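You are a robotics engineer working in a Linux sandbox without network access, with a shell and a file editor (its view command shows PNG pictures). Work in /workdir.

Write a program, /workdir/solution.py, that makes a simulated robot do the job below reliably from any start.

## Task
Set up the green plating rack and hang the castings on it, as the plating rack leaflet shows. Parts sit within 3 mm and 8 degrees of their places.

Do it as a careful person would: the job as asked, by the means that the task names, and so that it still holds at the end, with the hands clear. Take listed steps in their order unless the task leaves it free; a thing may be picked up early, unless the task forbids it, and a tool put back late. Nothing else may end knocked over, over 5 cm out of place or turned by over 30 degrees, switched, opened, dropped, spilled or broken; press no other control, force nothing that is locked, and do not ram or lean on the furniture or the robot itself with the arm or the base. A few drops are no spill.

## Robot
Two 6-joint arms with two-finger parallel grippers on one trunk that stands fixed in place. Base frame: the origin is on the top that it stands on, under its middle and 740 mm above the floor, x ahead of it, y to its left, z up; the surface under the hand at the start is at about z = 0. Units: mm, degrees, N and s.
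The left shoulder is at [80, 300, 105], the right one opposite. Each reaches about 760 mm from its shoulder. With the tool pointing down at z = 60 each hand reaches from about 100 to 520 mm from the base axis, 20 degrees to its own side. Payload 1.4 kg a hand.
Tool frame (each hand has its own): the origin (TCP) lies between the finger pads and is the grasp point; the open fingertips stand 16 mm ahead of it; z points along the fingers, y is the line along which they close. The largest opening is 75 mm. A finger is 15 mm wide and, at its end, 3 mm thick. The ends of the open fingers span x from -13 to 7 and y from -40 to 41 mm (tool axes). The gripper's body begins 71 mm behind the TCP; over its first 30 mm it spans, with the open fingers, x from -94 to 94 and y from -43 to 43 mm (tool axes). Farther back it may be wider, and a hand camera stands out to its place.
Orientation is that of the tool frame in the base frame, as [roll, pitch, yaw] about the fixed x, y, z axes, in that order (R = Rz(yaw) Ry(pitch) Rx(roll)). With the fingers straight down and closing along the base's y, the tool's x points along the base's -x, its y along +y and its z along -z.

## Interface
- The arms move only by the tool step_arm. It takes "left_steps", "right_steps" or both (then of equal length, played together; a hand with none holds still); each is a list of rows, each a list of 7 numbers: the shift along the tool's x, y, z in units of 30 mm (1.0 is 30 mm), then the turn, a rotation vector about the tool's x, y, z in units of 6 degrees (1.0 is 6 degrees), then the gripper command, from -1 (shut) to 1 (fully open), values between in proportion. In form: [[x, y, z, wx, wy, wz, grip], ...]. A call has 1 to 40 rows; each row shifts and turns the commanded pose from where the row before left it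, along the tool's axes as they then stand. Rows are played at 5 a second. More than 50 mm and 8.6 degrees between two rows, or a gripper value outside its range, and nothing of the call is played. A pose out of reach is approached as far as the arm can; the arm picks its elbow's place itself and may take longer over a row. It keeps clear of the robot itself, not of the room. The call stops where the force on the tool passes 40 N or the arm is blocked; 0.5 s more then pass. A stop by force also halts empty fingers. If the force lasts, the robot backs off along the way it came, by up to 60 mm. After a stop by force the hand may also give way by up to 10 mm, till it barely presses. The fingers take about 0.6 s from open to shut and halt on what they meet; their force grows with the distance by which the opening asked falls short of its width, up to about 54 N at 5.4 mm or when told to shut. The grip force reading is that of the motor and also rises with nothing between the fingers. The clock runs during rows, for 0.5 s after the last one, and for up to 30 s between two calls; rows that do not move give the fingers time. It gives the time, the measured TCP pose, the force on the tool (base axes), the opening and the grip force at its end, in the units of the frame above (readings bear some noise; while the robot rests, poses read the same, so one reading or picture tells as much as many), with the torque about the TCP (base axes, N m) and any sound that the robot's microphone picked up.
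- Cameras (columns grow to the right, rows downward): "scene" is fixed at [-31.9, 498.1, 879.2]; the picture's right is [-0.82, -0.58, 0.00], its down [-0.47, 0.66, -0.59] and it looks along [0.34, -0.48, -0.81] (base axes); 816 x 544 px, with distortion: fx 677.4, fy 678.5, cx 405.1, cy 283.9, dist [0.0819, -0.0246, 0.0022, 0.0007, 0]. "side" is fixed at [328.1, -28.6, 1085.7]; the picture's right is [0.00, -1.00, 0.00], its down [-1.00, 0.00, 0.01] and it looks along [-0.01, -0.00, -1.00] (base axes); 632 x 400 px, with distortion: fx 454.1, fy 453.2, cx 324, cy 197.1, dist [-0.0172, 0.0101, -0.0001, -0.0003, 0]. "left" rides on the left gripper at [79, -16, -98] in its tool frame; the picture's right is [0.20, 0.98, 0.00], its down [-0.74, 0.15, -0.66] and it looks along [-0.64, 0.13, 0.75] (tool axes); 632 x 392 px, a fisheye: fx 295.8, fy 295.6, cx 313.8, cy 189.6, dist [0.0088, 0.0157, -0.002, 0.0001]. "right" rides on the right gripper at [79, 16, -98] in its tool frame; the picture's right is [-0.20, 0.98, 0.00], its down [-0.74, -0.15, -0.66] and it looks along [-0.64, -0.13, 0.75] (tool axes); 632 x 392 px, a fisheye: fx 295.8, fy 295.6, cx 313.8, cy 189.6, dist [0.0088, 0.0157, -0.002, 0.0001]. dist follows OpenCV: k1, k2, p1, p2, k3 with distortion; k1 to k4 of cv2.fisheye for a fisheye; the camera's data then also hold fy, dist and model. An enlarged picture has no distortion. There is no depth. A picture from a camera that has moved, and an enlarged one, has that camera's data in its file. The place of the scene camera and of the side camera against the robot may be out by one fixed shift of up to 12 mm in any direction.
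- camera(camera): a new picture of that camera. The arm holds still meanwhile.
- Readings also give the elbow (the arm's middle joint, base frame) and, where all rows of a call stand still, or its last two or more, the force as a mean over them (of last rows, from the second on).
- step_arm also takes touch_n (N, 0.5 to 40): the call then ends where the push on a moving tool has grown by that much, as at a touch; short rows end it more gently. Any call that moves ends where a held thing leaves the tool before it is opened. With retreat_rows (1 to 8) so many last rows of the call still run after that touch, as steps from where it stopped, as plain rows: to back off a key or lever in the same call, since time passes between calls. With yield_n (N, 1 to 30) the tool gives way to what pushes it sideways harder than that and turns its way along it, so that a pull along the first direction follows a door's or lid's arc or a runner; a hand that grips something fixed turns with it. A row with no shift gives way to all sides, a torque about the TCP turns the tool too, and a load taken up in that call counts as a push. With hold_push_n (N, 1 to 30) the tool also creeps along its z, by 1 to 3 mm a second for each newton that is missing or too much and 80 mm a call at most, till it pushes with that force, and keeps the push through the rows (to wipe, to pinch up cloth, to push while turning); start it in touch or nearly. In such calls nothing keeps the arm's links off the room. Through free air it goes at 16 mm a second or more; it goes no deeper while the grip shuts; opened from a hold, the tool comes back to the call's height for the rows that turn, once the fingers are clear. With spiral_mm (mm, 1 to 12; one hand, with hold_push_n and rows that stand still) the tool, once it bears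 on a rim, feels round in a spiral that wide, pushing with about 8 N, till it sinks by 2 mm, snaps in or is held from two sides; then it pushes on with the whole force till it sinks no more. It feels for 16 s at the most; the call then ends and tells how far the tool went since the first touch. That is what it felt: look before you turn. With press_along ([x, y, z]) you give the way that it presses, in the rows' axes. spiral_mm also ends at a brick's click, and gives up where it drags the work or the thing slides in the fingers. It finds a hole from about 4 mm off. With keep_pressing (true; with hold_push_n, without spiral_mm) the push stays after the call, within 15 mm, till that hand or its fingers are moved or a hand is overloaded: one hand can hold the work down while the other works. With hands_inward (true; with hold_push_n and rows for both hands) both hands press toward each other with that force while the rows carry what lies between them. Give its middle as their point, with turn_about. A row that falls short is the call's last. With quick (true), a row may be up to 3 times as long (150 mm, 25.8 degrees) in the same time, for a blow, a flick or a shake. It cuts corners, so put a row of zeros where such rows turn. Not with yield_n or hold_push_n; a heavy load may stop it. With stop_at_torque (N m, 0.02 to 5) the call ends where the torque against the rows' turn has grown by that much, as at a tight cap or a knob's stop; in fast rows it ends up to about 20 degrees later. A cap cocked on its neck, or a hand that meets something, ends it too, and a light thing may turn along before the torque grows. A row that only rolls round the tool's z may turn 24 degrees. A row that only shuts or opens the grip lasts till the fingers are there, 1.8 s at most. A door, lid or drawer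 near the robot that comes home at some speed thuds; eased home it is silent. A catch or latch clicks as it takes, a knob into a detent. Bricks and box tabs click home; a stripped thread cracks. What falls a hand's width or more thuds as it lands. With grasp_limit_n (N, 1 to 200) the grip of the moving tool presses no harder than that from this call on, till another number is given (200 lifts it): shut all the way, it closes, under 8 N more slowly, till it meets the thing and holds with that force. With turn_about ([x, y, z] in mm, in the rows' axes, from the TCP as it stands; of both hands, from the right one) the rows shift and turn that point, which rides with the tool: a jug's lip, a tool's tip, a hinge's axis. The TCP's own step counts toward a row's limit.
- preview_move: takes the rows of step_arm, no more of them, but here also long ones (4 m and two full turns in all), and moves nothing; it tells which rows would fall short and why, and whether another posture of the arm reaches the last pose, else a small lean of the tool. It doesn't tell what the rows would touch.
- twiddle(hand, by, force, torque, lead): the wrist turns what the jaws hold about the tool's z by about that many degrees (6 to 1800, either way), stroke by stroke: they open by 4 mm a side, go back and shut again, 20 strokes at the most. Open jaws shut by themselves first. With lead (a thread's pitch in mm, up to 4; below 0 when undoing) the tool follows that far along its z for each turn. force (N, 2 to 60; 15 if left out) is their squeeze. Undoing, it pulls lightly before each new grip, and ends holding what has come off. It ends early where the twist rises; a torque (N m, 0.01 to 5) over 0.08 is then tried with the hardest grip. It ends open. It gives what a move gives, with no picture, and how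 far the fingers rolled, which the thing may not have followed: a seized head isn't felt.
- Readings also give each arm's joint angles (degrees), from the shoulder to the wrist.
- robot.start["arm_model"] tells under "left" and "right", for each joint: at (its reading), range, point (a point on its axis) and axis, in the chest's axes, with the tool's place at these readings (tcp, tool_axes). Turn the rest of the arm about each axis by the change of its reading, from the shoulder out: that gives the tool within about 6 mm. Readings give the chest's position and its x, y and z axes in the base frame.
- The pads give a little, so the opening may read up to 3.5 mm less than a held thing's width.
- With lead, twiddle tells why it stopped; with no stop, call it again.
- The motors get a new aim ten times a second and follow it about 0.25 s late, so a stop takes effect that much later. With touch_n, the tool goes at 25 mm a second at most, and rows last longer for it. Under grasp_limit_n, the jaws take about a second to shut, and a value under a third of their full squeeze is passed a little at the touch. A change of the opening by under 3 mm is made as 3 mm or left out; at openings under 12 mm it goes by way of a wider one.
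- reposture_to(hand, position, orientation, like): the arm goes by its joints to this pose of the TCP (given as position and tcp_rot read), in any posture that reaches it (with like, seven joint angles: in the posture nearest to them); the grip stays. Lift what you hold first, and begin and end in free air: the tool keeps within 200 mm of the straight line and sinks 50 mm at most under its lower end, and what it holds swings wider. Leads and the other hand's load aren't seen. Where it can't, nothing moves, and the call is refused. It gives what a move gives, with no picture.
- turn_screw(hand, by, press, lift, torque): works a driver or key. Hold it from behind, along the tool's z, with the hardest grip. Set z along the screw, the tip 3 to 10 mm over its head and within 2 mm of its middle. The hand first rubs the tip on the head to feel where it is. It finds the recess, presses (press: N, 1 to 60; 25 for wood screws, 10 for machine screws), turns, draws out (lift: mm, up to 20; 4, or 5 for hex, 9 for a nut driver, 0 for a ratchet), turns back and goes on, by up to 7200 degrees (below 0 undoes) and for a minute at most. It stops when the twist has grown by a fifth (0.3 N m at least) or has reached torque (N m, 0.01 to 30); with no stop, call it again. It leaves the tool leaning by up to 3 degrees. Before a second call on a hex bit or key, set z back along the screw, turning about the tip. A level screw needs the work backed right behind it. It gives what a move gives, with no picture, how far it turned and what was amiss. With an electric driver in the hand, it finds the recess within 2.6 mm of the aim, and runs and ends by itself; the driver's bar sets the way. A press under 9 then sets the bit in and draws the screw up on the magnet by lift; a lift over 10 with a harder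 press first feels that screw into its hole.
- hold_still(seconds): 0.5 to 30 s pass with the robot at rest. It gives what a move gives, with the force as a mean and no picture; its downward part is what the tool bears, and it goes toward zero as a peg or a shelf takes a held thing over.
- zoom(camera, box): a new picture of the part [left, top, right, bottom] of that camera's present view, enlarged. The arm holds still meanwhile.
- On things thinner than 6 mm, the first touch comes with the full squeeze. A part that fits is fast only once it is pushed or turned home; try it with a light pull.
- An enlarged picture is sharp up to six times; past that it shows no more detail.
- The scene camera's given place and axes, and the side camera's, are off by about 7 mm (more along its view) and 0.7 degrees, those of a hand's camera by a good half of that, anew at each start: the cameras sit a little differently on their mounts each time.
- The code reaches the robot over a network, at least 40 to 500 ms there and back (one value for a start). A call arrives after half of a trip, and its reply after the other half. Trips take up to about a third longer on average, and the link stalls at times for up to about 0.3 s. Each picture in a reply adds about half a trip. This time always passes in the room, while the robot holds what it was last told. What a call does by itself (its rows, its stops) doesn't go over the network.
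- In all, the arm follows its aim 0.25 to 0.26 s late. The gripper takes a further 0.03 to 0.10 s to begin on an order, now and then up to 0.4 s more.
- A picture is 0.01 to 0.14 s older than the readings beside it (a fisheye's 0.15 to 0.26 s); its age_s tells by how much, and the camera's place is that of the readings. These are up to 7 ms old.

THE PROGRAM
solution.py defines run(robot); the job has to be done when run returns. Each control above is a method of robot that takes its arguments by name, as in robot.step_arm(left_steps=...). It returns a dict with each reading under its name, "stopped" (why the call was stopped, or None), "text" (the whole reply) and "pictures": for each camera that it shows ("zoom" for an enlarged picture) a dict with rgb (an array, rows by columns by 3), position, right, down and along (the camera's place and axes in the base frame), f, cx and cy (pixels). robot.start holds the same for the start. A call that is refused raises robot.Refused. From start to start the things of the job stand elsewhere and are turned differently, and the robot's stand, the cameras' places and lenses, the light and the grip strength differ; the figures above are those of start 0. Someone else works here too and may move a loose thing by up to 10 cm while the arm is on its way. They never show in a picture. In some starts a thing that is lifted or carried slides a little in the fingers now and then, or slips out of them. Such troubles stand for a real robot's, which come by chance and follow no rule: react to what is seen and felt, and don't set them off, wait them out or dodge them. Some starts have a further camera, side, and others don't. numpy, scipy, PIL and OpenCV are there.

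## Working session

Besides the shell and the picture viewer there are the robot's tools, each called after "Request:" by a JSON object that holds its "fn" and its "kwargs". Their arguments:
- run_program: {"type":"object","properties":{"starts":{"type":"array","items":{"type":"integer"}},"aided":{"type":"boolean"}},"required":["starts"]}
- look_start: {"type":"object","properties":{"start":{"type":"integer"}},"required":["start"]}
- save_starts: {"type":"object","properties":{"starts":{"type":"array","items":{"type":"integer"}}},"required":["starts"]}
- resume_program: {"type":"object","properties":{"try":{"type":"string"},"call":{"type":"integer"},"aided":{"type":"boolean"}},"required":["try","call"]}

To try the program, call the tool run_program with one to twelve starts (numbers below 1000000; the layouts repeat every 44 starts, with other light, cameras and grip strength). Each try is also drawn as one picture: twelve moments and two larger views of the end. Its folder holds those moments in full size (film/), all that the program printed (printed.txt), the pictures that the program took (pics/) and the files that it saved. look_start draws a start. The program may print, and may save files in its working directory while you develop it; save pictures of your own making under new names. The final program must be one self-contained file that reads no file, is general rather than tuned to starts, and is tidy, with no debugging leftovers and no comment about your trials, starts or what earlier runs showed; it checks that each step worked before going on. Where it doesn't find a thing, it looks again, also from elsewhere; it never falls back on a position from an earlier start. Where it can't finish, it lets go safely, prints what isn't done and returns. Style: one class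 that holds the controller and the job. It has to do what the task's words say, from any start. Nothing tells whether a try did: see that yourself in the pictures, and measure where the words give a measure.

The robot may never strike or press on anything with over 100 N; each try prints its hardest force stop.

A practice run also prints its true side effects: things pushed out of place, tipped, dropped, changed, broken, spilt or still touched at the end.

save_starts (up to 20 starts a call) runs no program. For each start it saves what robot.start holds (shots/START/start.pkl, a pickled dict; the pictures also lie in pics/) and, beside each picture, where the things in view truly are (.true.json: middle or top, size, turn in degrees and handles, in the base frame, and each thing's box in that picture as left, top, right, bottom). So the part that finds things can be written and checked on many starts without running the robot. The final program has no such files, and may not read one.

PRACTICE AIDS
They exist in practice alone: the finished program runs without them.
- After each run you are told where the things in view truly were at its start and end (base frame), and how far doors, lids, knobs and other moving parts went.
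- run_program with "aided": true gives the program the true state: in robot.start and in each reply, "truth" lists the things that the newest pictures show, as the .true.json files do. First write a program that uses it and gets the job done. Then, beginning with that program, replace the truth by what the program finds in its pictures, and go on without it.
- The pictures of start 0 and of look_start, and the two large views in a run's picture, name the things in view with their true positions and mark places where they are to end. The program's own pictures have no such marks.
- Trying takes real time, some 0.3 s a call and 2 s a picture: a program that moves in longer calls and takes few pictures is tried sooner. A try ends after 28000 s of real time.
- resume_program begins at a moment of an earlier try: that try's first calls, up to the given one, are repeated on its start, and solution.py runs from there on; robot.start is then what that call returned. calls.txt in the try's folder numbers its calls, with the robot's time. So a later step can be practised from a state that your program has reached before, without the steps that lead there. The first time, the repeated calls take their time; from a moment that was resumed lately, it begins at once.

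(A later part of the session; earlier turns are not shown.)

```bash
cd /workdir && cat src/p3.py
```

```text
# ---------------------------------------------------------------- the job's parts, seats and grasps

def seats():
    """The leaflet's steps in order: each part's kind, its pose in the rack's frame and the bar that it hangs on.

    A large hoop beside a pocket is let go off the middle of its prong, which leaves room for the outer finger.
    """
    def seat(kind, pose, base=None):
        outer = (kind == 'large hoop') * np.fix(pose[1, 3] / PRONGS[-1])
        aim = pose @ frame(0, -4 * outer, 1.2 * abs(outer))
        return Bag(kind=kind, pose=pose, aim=aim, base=base, thing=None, attempts=0)

    bars = [seat('bar', frame(x, 0, top - POCKET_DEPTH + 9)) for x, top in POCKETS]
    castings = [seat(kind, bar.pose @ frame(-13.5, y, -7 - np.sqrt((radius - WALL) ** 2 - 2.5 ** 2)), bar)
                for (kind, radius), bar in zip(RADIUS.items(), bars[::-1])
                for y in np.take(PRONGS, [3, 0, 2, 1] if kind == 'large hoop' else [3, 2, 1, 0])]
    return bars + castings + [seat('hook', frame(POST_X, y, POST_TOP + 6.9)) for y in (POST_Y, -POST_Y)]


def resting(kind):
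    """The ways in which a part lies on a level top, the usual one first."""
    if kind in RADIUS:
        return [frame(z=RADIUS[kind]), frame(z=3.5, ry=90)]
    if kind == 'hook':
        return [frame(z=6.5, rx=96), frame(z=6.5, rx=-96)]
    return [frame(z=9), frame(z=3, ry=90), frame(z=9.3, ry=-150)]


def propped(pose):
    """The poses that a part may have instead of this one if it lies on the edge of something."""
    return [frame(*pose[:3, 3] + 3 * UP, 28 * np.cos(way), 28 * np.sin(way)) @ frame(*-pose[:3, 3]) @ pose
            for way in np.arange(8) * np.pi / 4]


def grasp(at, tilt, pad_x, pad_z, width, cost, askew=np.eye(4)):
    """A tool pose in a part's frame: down on to `at`, tilted toward its x, with that spot of the pads on it.

    Fingers that come `askew` turn the part square with them as they close; `righting` is that turn in the tool's frame.
    """
    tool = frame(ry=180 - tilt) @ frame(-pad_x, 0, -pad_z)
    return Bag(pose=at @ askew @ tool, width=width, cost=cost, righting=inv(tool) @ askew @ tool)


def righted(way):
    return Bag(pose=way.pose @ inv(way.righting), width=way.width)


def released_at(kind, pose, way):
    """Where to let go of a part so that it comes to lie at `pose`.  A bar or hook held by its faces topples over."""
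    if kind == 'hook' and abs(way.pose[1, 1]) > .9:
        return frame(z=2.5) @ pose @ frame(rz=50 * np.sign(pose[2, 1]))
    if kind != 'bar' or way.width > 10 or abs(pose[2, 0]) < .9:
        return pose
    side = np.sign(way.pose[2, 2])
    return pose @ frame(3, 0, 9 * side, ry=55 * side) @ frame(-3, 0, -9 * side)


def grasps(kind):
    if kind in RADIUS:
        deep = {'ring': (.5, 11), 'medium hoop': (1, 12), 'large hoop': (0, 11.8)}[kind]
        ways = [(tilt, *deep) for tilt in (45, 39, 32, 54, 20, 5, -15)]
        ways += [(62, -2.3, 13.7), (70, -1.5, 14.2), (80, -.5, 14), (90, 1, 13.7)]
        return [grasp(np.eye(4), *way, 2 * RADIUS[kind], abs(way[0] - 43) / 10) for way in ways]
    if kind == 'bar':
        ways = [(60, 14), (60, 24), (60, 2), (55, -12), (45, 14), (45, 25), (45, 34), (30, 34), (35, 40), (25, 45),
                (15, 49)]
        from_above = [grasp(frame(0, end * along, max(1.5, tilt / 2 - 20), rz=-90 * end), tilt, 1, 12, 6,
                            abs(tilt - 14) / 15 + (60 - along) / 15) for along, tilt in ways for end in (1, -1)]
        return from_above + [grasp(frame(0, end * along, ry=-90) @ frame(rz=-90 * end), tilt, 1, 14, 18,
                                   abs(tilt - 10) / 15 + 3 - along / 20)
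                             for along in (56, 4) for tilt in (-12, 0, 15, 30) for end in (1, -1)]
    return [grasp(frame(rx=90 * face) @ frame(rz=90 * face * end), tilt, 1 + 1.5 * end, 13, 11.8, abs(tilt + 20) / 15)
            for tilt in (-20, -10, 0, 15) for face in (1, -1) for end in (1, -1)]


def shifting_grasps(kind):
    """Further grasps, which serve only to move a part out of a narrow place."""
    if kind in RADIUS:
        return ([grasp(frame(z=RADIUS[kind] - 2, rz=90), tilt, 1, 12.5, 7, 2) for tilt in (0, 30, -25)]
                + [grasp(frame(z=RADIUS[kind] - 4, rz=90), 0, 0, 11.5, 7, 16 + abs(lean) / 5,
                         frame(rz=turn) @ frame(rx=lean))
                   for turn in (0, -30, 30) for lean in (0, -18, 18) if turn or lean]
                + [grasp(np.eye(4), -32, .5, 11, 2 * RADIUS[kind], 3)])
    if kind == 'bar':
        ways = [(0, 0), (0, -20), (30, 0), (30, -20), (55, -10), (95, -10), (-85, 25), (-105, 14), (-105, 40)]
        return [grasp(frame(ry=over) @ frame(0, -end * along, 1.5, rz=-90 * end), tilt, 1, 12, 6, 1 + abs(along) / 20)
                for over in (0, 180) for along, tilt in ([(-4, 0), (-4, 25), (-56, 10), (48, 0)] if over else ways)
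                for end in (1, -1)]
    spots = [(frame(), 11.8, 0)] + [(spot, 5.6, lean) for lean in (0, -25, 25) for spot in (
        frame(z=-18), frame(z=20), frame(3.8, 0, 35.2, ry=45), frame(13, 0, 39, ry=90), frame(26, 0, 22))]
    ways = [(spot @ frame(rz=lean) @ frame(rx=90 * face) @ frame(rz=90), width, lean)
            for spot, width, lean in spots for face in (1, -1)]
    ways += [(frame(26, 0, 21, rz=lean) @ frame(ry=90), 5.6, lean) for lean in (0, -20, 20)]
    return [grasp(at @ frame(rz=turn), tilt, 1 + tilt / 15, 14, width,
                  1 + abs(tilt) / 30 + 3 * (width < 6) + abs(lean) / 12)
            for at, width, lean in ways for tilt in (0, -30, 35) for turn in (0, 180)]


def likenesses(kind):
    """The turns that leave a part as it is."""
    if kind not in RADIUS:
        return np.eye(4)[None]
    return np.array([frame(rz=flip) @ frame(rx=roll) for flip in (0, 180) for roll in range(0, 360, 9)])


PARTS = ['bar', *RADIUS, 'hook']
GRASPS = {kind: grasps(kind) for kind in PARTS}
TURNING_GRASPS = [grasp(frame(z=2, rz=way), tilt, 1.5, 12, 11.8, abs(tilt - 45) / 15)
                  for tilt in (45, 35, 60) for way in (0, 90, -90, 180)]
SHIFTING_GRASPS = {kind: GRASPS[kind] + shifting_grasps(kind) for kind in PARTS}
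LIKENESSES = {kind: likenesses(kind) for kind in PARTS}
TRAY_SLOTS = [(kind, frame(x, y, 5 + RADIUS[kind])) for kind, y in (('medium hoop', -3.8), ('large hoop', 52.2))
              for x in (-60, -20, 20, 60)]

SPARE_OPENING = {False: 14., True: 10.}  # on the table and at the rack
BACK_OFF = 28.
ATTEMPTS = 12
FAILED_MEASURES = (ArithmeticError, IndexError, ValueError, cv2.error)  # from a picture with nothing to measure
TIGHT = 20.  # the cost of a reach that leaves no margin
THREADING = {'ring': 9.5, 'medium hoop': 11., 'large hoop': 11.}  # how high a casting is held to pass the prong's lip
RUBBING = [(2.5, 0), (0, 2.5), (-2.5, 0), (0, -2.5), (2.4, 2.4), (-2.4, 2.4), (-2.4, -2.4), (2.4, -2.4), (0, 0)]
SEAT_PLAY = {'bar': [2., 1., .5], 'hook': [3., 3., 6.], **dict.fromkeys(RADIUS, [1., 1., 6.])}  # likely turns
PARKED = np.array([0., -25, 110, 80, 0, 0])
MAST = np.array([[np.interp(z, [90, 570, 760], [0, -168, -120]), 0, z, 48 if z < 60 else 32]
                 for z in range(0, 760, 30)])
FEET = np.array([[60, side * y, z, 50] for side in (1, -1) for y, z in ((235, 30), (365, 30), (300, 60), (300, 130))])
# An arm's errors: joint offsets, sag and play, then the tool's pose and the foot's place.
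ARM_SIGMAS = np.r_[[2.] * 6, [.15] * 6, [.12] * 6, [1.5] * 3, [.4] * 3, [3.] * 3]
ARM_GUESS = np.r_[[0.] * 12, [-.14, -.04, -.04, -.12, -.14, -.18], [0.] * 9]
# A joint's lag: its friction, the friction's growth with load, its sag under the arm's weight and under a bar's;
# then the drift of the command.
LAG_GUESS = np.r_[.38, .17, .45, .54, .63, .58, 0, .12, .07, .28, .33, 0, 0, -.026, -.028, -.04, -.06, 0,
                  0, .03, .047, .35, .48, .45, 0, 0, 0]
LAG_SIGMAS = np.r_[[.13] * 6, 0, .02, .03, .08, .1, 0, [.03] * 6, 0, .012, .015, .1, .1, .1, [.3] * 3]
WEIGHT = {'bar': 1., 'hook': .17, **dict.fromkeys(RADIUS, .05)}
LEAST_STEP = np.array([.12, .35, .25, .15, .15, .15])  # friction lets no joint move by less
REACH = np.array([7., 7, 6, 4, 4, 2.5])  # mm for a degree of each joint
# Ways out of a narrow place: a shift in the base's axes, and one back along the fingers.
ESCAPES = [(0, 0, 45, 0), (0, 0, 100, 0), (0, 0, 0, 50), (0, 0, 0, 110), (-70, 0, 30, 0), (0, 70, 5, 0), (0, -70, 5, 0)]
HOME_GROUND = CORNERS[::2, :2] * [400, 385] + [140, 0]  # what the arms cover at the start
MAP_LOW, MAP_HIGH, MAP_CELL = np.array([-40, -800]), np.array([800, 800]), 4
MAP_CELLS = np.mgrid[MAP_LOW[0]:MAP_HIGH[0]:MAP_CELL, MAP_LOW[1]:MAP_HIGH[1]:MAP_CELL, 0:1][..., 0].transpose(1, 2, 0)


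def map_cells(points):
    cells = np.clip((points[:, :2] - MAP_LOW) / MAP_CELL + .5, 0, np.subtract(MAP_CELLS.shape[:2], 1))
    return tuple(cells.astype(int).T)


def cheapest(options):
    return min(options, key=lambda option: option.cost, default=None)


class Setback(Exception):
    """A step did not work out; the job looks again and goes on."""


class PlatingRackJob:
    """Controls both arms, and fills the rack's seats in the leaflet's order."""

    def __init__(self, robot):
        self.robot = robot
        self.lenses = dict(robot.start['pictures'])
        self.fixed = {name: self.given_pose(lens) for name, lens in self.lenses.items() if name in ('scene', 'side')}
        size = len(ARM_GUESS)
        self.arms = [self.new_arm('left', 1, slice(0, size)), self.new_arm('right', -1, slice(size, 2 * size))]
        self.read(robot.start)
        self.errors = np.r_[ARM_GUESS, ARM_GUESS, 0, 0, 0]  # those of both arms, then the rack's x, y and heading
        self.errors_cov = np.diag(np.square(np.r_[ARM_SIGMAS, ARM_SIGMAS, 15, 15, 2]))
        self.seats = seats()
        self.rack = Bag(kind='frame', pose=np.eye(4), seat=None)
        self.things = []
        self.tries = []
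        self.empty_places = []
        self.set_aside = []
        self.busy = None
        self.in_doubt = True
        self.searched_all = False
        self.overviews = []
        self.backdrops = {}
        self.clutter_depth = np.full((MAP_HIGH - MAP_LOW) // MAP_CELL, -200., np.float32)
        self.clutter_tall = np.zeros(self.clutter_depth.shape, bool)
        self.open_table = np.zeros(self.clutter_depth.shape, bool)
        self.plain = np.zeros(self.clutter_depth.shape, bool)
        self.walls = ConvexHull(HOME_GROUND).equations
        self.arm_room = 30.
        self.daring = 0.  # how much of its margins a hand may use up to get at a part in a narrow place

    @staticmethod
    def given_pose(lens):
        pose = frame(*lens['position'])
        pose[:3, :3] = Rotation.from_matrix(np.array([lens['right'], lens['down'], lens['along']]).T).as_matrix()
        return pose

    def new_arm(self, name, side, part):
        start = self.robot.start
        tool = frame(*start[name + '_position'])
        tool[:3, :3] = Rotation.from_euler('xyz', start[name + '_tcp_rot'], degrees=True).as_matrix()
        q = angles_for(side, tool)
        return Bag(name=name, side=side, part=part, q=q, aim=q.copy(), play=np.zeros(6), grip=75., opening=75.,
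                   mount=inv(tool) @ self.given_pose(self.lenses[name]), mount_cov=spread([2.2, 2.2, 4.5, .2, .2, .3]),
                   trim=np.eye(4), lag=LAG_GUESS, lag_cov=np.diag(np.square(LAG_SIGMAS)), told=None,
                   held=None, hold=None, first_hold=None, width=0., in_step=False, way_out=[], came_by=[],
                   body_room=12., bumps=[])

    # ------------------------------------------------------------ moving an arm

    def read(self, reply):
        for arm in self.arms:
            arm.told = [float(angle) for angle in reply[arm.name + '_joint angles']]
            q = (np.delete(arm.told, 2) - [0, 0, 0, 0, 90, 0]) * [-arm.side, 1, 1, 1, -arm.side, -arm.side]
            frames = chain(arm.side, q)
            rows = jacobian(frames, frames[-1, :3, 3])[:3]
            q += rows.T @ np.linalg.solve(rows @ rows.T + np.eye(3), reply[arm.name + '_position'] - frames[-1, :3, 3])
            arm.play = np.clip(arm.play + np.where(abs(q - arm.q) > .08, q - arm.q, 0) / .18, -1, 1)
            arm.q, arm.opening = q, reply[arm.name + '_gripper_width']

    def tool_pose(self, arm, q=None, errors=None):
        """Where the tool truly is, now or at the joint readings q."""
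        q, play = (arm.q, arm.play) if q is None else (q, 0)
        own = (self.errors if errors is None else errors)[arm.part]
        true = q + own[:6] + own[6:12] * gravity(chain(arm.side, q)) + own[12:18] * play
        return frame(*own[24:]) @ chain(arm.side, true)[-1] @ frame(*own[18:24]) @ arm.trim

    def solve(self, arm, pose):
        """The joint readings at which the tool truly has this pose."""
        q = ideal = angles_for(arm.side, pose)
        for _ in range(3):
            if leeway(q) > -10:
                q = q + ideal - angles_for(arm.side, self.tool_pose(arm, q))
        return q

    @staticmethod
    def lag_terms(arm, q, way):
        """What each joint's lag depends on, and the covariance of what that leaves open."""
        frames = chain(arm.side, q)
        load, drift = gravity(frames), np.linalg.pinv(jacobian(frames, frames[-1, :3, 3]))[:, :3]
        burden = np.zeros(6)
        if arm.held:
            burden = WEIGHT[arm.held.kind] * jacobian(frames, (frames[-1] @ arm.hold)[:3, 3])[2]
        return (np.hstack([np.diag(way), np.diag(way * abs(load)), np.diag(load), np.diag(burden), drift]),
                .5 ** 2 * drift @ drift.T + np.diag(np.square([.04, .08, .08, .14, .13, .14])))

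    def lag(self, arm, q, way):
        """How far each joint comes to rest behind its command."""
        return self.lag_terms(arm, q, way)[0] @ arm.lag

    def learn_lag(self, arm, way):
        arm.lag_cov[-3:, -3:] += .15 ** 2 * np.eye(3)
        terms, noise = self.lag_terms(arm, arm.q, way)
        moved = way != 0
        terms, surprise = terms[moved], (arm.aim - arm.q - terms @ arm.lag)[moved]
        weight = inv(terms @ arm.lag_cov @ terms.T + noise[moved][:, moved])
        gain = arm.lag_cov @ terms.T @ weight
        arm.lag = arm.lag + gain @ surprise / max(1, np.sqrt(surprise @ weight @ surprise / 15))
        arm.lag_cov -= gain @ terms @ arm.lag_cov

    def play_rows(self, arm, aims, **options):
        poses = [chain(arm.side, q)[-1] for q in [arm.aim] + aims]
        rows = [[*map(float, twist(inv(a) @ b) / [30, 30, 30, 6, 6, 6]), arm.grip / 37.5 - 1]
                for a, b in zip(poses, poses[1:])]
        for first in range(0, len(rows), 40):
            reply = self.robot.step_arm(**{arm.name + '_steps': rows[first:first + 40]}, **options)
            self.read(reply)
            arm.aim = aims[first:first + 40][-1]
            halted = reply['stopped'] or 'short' in reply['text']
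            if halted and 'left the tool' not in reply['text'] or 'leant' in reply['text']:
                arm.bumps.append(arm.q)
            if halted:
                arm.in_step, self.busy = False, None
                if 'other arm' in reply['text']:
                    self.arm_room = min(self.arm_room + 8, 54)
                if "robot's body" in reply['text']:
                    arm.body_room = min(arm.body_room + 6, 30)
                raise Setback(f"the {arm.name} arm stopped: {reply['stopped'] or 'a row fell short'}")

    def drive(self, arm, path, pace=30., free=True):
        """Moves smoothly through these joint readings, by up to `pace` mm a row, aiming ahead by the joints' lag."""
        self.get_in_step(arm)
        aims, lengths, q, play, slack = [arm.aim], [0.], arm.q, arm.play, self.errors[arm.part][12:18]
        for target in path:
            change = target - q - slack * play
            way = np.sign(change) * (abs(change) > .6 * LEAST_STEP)
            before, q, play = q, np.where(way, target - slack * way, q), np.where(way, way, play)
            taut = before + self.lag(arm, before, .7 * way)
            aims.append(np.where(way * (aims[-1] - taut) > 0, aims[-1], taut))
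            aim, least = q + self.lag(arm, q, way), aims[-1] + np.clip(q - before, -.4, .4) * .7
            aims.append(np.clip(np.where(way * (least - aim) > 0, least, aim), LOWEST, HIGHEST))
        for a, b in zip(aims, aims[1:]):
            poses = [chain(arm.side, q)[-1] for q in np.linspace(a, b, 7)]
            steps = np.array([twist(inv(c) @ d) for c, d in zip(poses, poses[1:])]) * [1, 1, 1, 5, 5, 5]
            lengths.append(lengths[-1] + 6 * norm(steps.reshape(-1, 3), axis=1).max() + 1e-6)
        times = np.linspace(0, 1, 4 + int(1.5 * lengths[-1] / pace))[1:]
        along = lengths[-1] * np.r_[times ** 2 * (3 - 2 * times), 1]
        self.play_rows(arm, list(np.array([np.interp(along, lengths, column) for column in np.transpose(aims)]).T))
        self.learn_lag(arm, free * way * (way * (arm.q - before) > .25))

    def glide(self, arm, poses, pace=8., free=True):
        """Moves the tool through these poses in straight lines."""
        here, path = self.tool_pose(arm), []
        for pose in poses:
            change = twist(inv(here) @ pose)
            shares = np.linspace(0, 1, 2 + int(max(norm(change[:3]) / 30, norm(change[3:]) / 6)))[1:]
            path += [self.solve(arm, here @ frame(*share * change)) for share in shares]
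            here = pose
        if leeway(np.array(path)).min() < -1:
            raise Setback(f'out of reach of the {arm.name} arm')
        self.drive(arm, path, pace, free)

    def settle(self, arm, target, about, tolerance, free=True):
        """Nudges the fewest joints until the tool is at `target`, within a tolerance given in the frame `about`."""
        rider, tolerance, misses = inv(target) @ about, np.array(tolerance, float), [np.inf] * 3
        for _ in range(6 if free else 3):
            here = self.tool_pose(arm) @ rider
            miss = twist(inv(here) @ about) / tolerance
            misses.append(norm(miss))
            if abs(miss).max() < 1 or misses[-1] > .9 * misses[-4 if free else -3]:
                return
            rows = np.kron(np.eye(2), here[:3, :3].T) @ jacobian(chain(arm.side, arm.q), here[:3, 3])
            rows /= tolerance[:, None]
            choices, noise = [(miss @ miss, np.zeros(6))], self.lag_terms(arm, arm.q, np.zeros(6))[1]
            for used in list(itertools.product((False, True), repeat=6))[1:]:
                step = np.linalg.lstsq(rows * used, miss, rcond=None)[0] * used
                step = np.sign(step) * np.maximum(abs(step), LEAST_STEP)
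                scatter = np.sum(rows * used @ noise * rows * used)
                choices.append((np.sum((miss - rows @ step) ** 2) + .6 * scatter, step))
            step = min(choices, key=lambda choice: choice[0])[1]
            if not step.any():
                return
            self.drive(arm, [arm.q + self.errors[arm.part][12:18] * arm.play + step], 5., free)

    def set_grip(self, arm, opening):
        self.get_in_step(arm)
        arm.grip = float(np.clip(opening, 0, 75))
        self.play_rows(arm, [arm.aim] * 3)

    def get_in_step(self, arm, afresh=False):
        """Gives the arm a command that is known exactly, since rows only count from the last one and drift."""
        if arm.in_step and not afresh:
            return
        aim, doubt = np.clip(arm.q, LOWEST + .5, HIGHEST - .5), 0.
        pose = chain(arm.side, aim)[-1]
        turned = Rotation.from_matrix(pose[:3, :3]).as_euler('xyz', degrees=True)
        try:
            self.read(self.robot.reposture_to(hand=arm.name, position=pose[:3, 3].tolist(),
                                              orientation=turned.tolist(), like=arm.told))
        except self.robot.Refused:
            if arm.in_step:
                return
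            doubt = 6.
        arm.aim, arm.in_step, arm.lag = aim, True, np.r_[arm.lag[:-3], 0, 0, 0]
        arm.lag_cov[-3:], arm.lag_cov[:, -3:] = 0, 0
        arm.lag_cov[-3:, -3:] = doubt ** 2 * np.eye(3)

    # ------------------------------------------------------------ keeping clear

    def body_balls(self, arm, q, tool, opening, first_link=10):
        hand = hand_balls(arm.side, round(opening))
        return np.vstack([np.c_[apply(tool, hand[:, :3]), hand[:, 3]], link_balls(chain(arm.side, q))[first_link:]])

    def other(self, arm):
        return self.arms[arm.side > 0]

    def robot_balls(self, arms):
        """Balls that cover the mast and, with the room that the robot keeps around them, these arms as they stand."""
        balls = np.vstack([np.zeros((0, 4))]
                          + [self.body_balls(arm, arm.q, self.tool_pose(arm), 75, 0) for arm in arms])
        balls[balls[:, 3] < 1, 3] = 20
        return np.vstack([MAST, balls[balls[:, 3] > 6] + [0, 0, 0, self.arm_room]])

    def body_gap(self, arm, q):
        """The distance from the open hand to its upper arm, to the feet of arms and mast, and to former stops."""
        frames = chain(arm.side, q)
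        hand, own = self.body_balls(arm, q, frames[-1], 75, -5), np.vstack([link_balls(frames)[:10], MAST[:4], FEET])
        return min([(cdist(hand[:, :3], own[:, :3]) - hand[:, 3:] - own[:, 3]).min()]
                   + [norm((q - bump) * REACH) / 2 - 10 for bump in arm.bumps])

    def clutter_gap(self, balls, cautious):
        """The distance to things that are not the job's.  They are taken to slope, or to be sheer if `cautious`."""
        depth, tall = self.clutter_depth[map_cells(balls)], self.clutter_tall[map_cells(balls)]
        above = np.where(tall, balls[:, 2] - 330 if cautious else (balls[:, 2] - 12 - 1.45 * depth) / 1.76, np.inf)
        return (np.maximum(-depth, np.minimum(above, balls[:, 2] - 22)) - balls[:, 3]).min()

    def gaps(self, balls, others, ignored=(), enough=10., cautious=False):
        """The distances from these balls to the table, the walls, the clutter, the balls `others` and each thing."""
        sides = (-balls[:, :2] @ self.walls[:, :2].T - self.walls[:, 2]).min(1, initial=1e3) - .6 * balls[:, 3]
        low, high = (balls[:, :3] - balls[:, 3:]).min(0), (balls[:, :3] + balls[:, 3:]).max(0)
        others = others[box_distance(others[:, :3] - (low + high) / 2, (high - low) / 2) < others[:, 3] + enough]
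        gaps = [(balls[:, 2] - balls[:, 3]).min(), (sides - balls[:, 3]).min(),
                *(self.clutter_gap(balls, sheer) for sheer in range(1 + cautious)),
                (cdist(balls[:, :3], others[:, :3]) - balls[:, 3:] - others[:, 3]).min(initial=enough)]
        for thing in self.things:
            shape = SHAPES[thing.kind]
            middle, size = apply(thing.pose, shape.middle), abs(thing.pose[:3, :3]) @ shape.half + 25
            near = (middle + size > low).all() and (middle - size < high).all() and all(thing is not x for x in ignored)
            gaps.append(gap_to(shape, thing.pose, balls, enough) if near else enough)
        return np.minimum(enough, gaps)

    def gap(self, *arguments, **options):
        return self.gaps(*arguments, **options).min()

    def gaps_at(self, arm, q, others, cautious):
        """The same for an arm and its load at the joint readings q, and its hand's distance to the robot's body."""
        tool = self.tool_pose(arm, q)
        balls = self.body_balls(arm, q, tool, max(arm.grip, arm.opening))
        if arm.held:
            load = SHAPES[arm.held.kind].balls
            balls = np.vstack([balls, np.c_[apply(tool @ arm.hold, load[:, :3]), load[:, 3]]])
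        return np.r_[self.gaps(balls, others, [arm.held], 16., cautious),
                     min(16., self.body_gap(arm, q) + 10 - arm.body_room)]

    def route(self, arm, goal, margin, cautious=False):
        """Joint readings that lead to the goal clear of everything, or None."""
        others = self.robot_balls([self.other(arm)])
        ends = [arm.q, goal]
        end_gaps = [self.gaps_at(arm, q, others, cautious) for q in ends]
        rng = np.random.default_rng(len(self.tries))
        nodes = ends + [q + [0, -lift, fold, 0, 0, 0] for q in ends for lift in (7, 15, 28) for fold in (-10, 0, 18)]
        nodes += [q + [swing, -lift, 0, 0, 0, 0] for q in ends for swing, lift in itertools.product((-6, 6), (3, 20))]
        nodes += [np.r_[q[0], PARKED[1:4] + [0, -raised, 0], q[4:] * roll] for q in ends for raised in (0, 25)
                  for roll in (0, 1)]
        nodes += [arm.q + (goal - arm.q) * share + rng.normal([0, -15, -5, 0, 0, 0], [12, 14, 18, 15, 12, 15])
                  for share in np.linspace(0, 1, 40)]
        nodes += [self.solve(arm, frame(*shift) @ self.tool_pose(arm, q) @ frame(z=-out))
                  for q in ends for *shift, out in ESCAPES]
        nodes += arm.came_by

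        def has_room(q):
            needed = np.min([gaps - 2 + norm((q - end) * REACH) / 8 for gaps, end in zip(end_gaps, ends)], 0)
            needed = np.minimum(needed, margin if cautious else np.minimum(2 + needed / 4, margin))
            return (self.gaps_at(arm, q, others, cautious) >= needed).all()

        spare = min(3, leeway(np.array(ends)).min() - .1)
        nodes = np.array(ends + [q for q in nodes[2:] if leeway(q) > spare and q[1] > PARKED[1] - 8 and has_room(q)])
        lengths = cdist(nodes * REACH, nodes * REACH) + 25
        cleared = set()

        def is_clear(a, b):
            if all(map(has_room, rng.permutation(np.linspace(nodes[a], nodes[b], 2 + int(lengths[a, b] / 18))[1:-1]))):
                cleared.add((a, b))
            else:
                lengths[a, b] = lengths[b, a] = np.inf
            return (a, b) in cleared

        for _ in range(250):
            following, path = dijkstra(lengths, indices=1, return_predecessors=True)[1], [0]
            if following[0] < 0:
                break
            while path[-1] != 1:
                path.append(following[path[-1]])
            if all(leg in cleared or is_clear(*leg) for leg in zip(path, path[1:])):
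                return list(nodes[path[1:]])
        return None

    def travel(self, arm, goal, grip=None, insist=True):
        """Goes to these joint readings by a clear way; if it insists, the other arm has to swing out of that."""
        if leeway(goal) < 0:
            raise Setback(f'out of reach of the {arm.name} arm')
        arm.grip = arm.grip if grip is None else float(grip)
        path = self.route(arm, goal, 13, True) or self.route(arm, goal, 9)
        if not path and insist:
            self.attempt(self.park, self.other(arm), -50 * arm.side, None, False)
            path = self.route(arm, goal, 9) or self.route(arm, goal, 1)
        if not path:
            raise Setback(f'no clear way for the {arm.name} arm')
        arm.came_by = [arm.q] + path
        self.drive(arm, path, 24. if arm.held else 36.)

    @staticmethod
    def idle_swing(arm, rack):
        toward = rack[:2, 3] - np.multiply(JOINTS[0][0][:2], [1, arm.side])
        return np.degrees(np.arctan2(toward[1], toward[0])) + 42 * arm.side

    def stand_by(self, arm, postures, others=None, insist=True):
        """Brings an arm to the first of these postures for which there is room."""
        others = self.robot_balls([self.other(arm)]) if others is None else others
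        goal = max(postures, key=lambda q: self.gaps_at(arm, q, others, True).min())
        if abs(goal - arm.q).max() > 4:
            self.travel(arm, goal, insist=insist)

    def park(self, arm, swing=None, others=None, insist=True):
        """Folds an arm up, facing as near to `swing` as there is room; by default away from the rack."""
        swing = self.idle_swing(arm, self.rack.pose) if swing is None else swing
        self.stand_by(arm, [PARKED + [swing + turn, 0, -raised, 0, 0, 0] for turn in sorted(range(-60, 61, 15), key=abs)
                            for raised in (0, 25)], others, insist)

    def uncover(self, place):
        """Parks the arms where they hide from the fixed cameras the fewest seats of a rack at that place."""
        rays = np.vstack([np.linspace(camera[:3, 3], apply(place, seat.pose[:3, 3]), 40)
                          for camera in self.fixed.values() for seat in self.seats])
        postures = [PARKED + [swing, 30 * lean, -40 * lean, 0, 0, 0] for swing in range(-105, 106, 15)
                    for lean in range(3)]

        def cost(arm, q):
            balls = self.body_balls(arm, q, self.tool_pose(arm, q), 0, 0)
            hidden = (cdist(rays, balls[:, :3]) < balls[:, 3] + 20).reshape(len(rays) // 40, -1).any(1)
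            return hidden.sum() + abs(q[0] - self.idle_swing(arm, place)) / 40 + q[1] / 15

        for arm in self.arms:
            self.attempt(self.stand_by, arm, sorted(postures, key=functools.partial(cost, arm)))

    def room_for(self, arm, tool):
        """The balls that the other arm has to keep clear of when this one goes to that pose."""
        return np.vstack([self.robot_balls([arm]),
                          self.body_balls(arm, self.solve(arm, tool), tool, 75) + [0, 0, 0, self.arm_room + 18]])

    def make_way(self, arm, tool):
        """Parks the other arm unless it is idle and well clear of where this one is going."""
        idle, others = self.other(arm), self.room_for(arm, tool)
        if self.busy is not arm or self.gaps_at(idle, idle.q, others, False).min() < 15:
            self.park(idle, others=others)
        self.busy = arm
```

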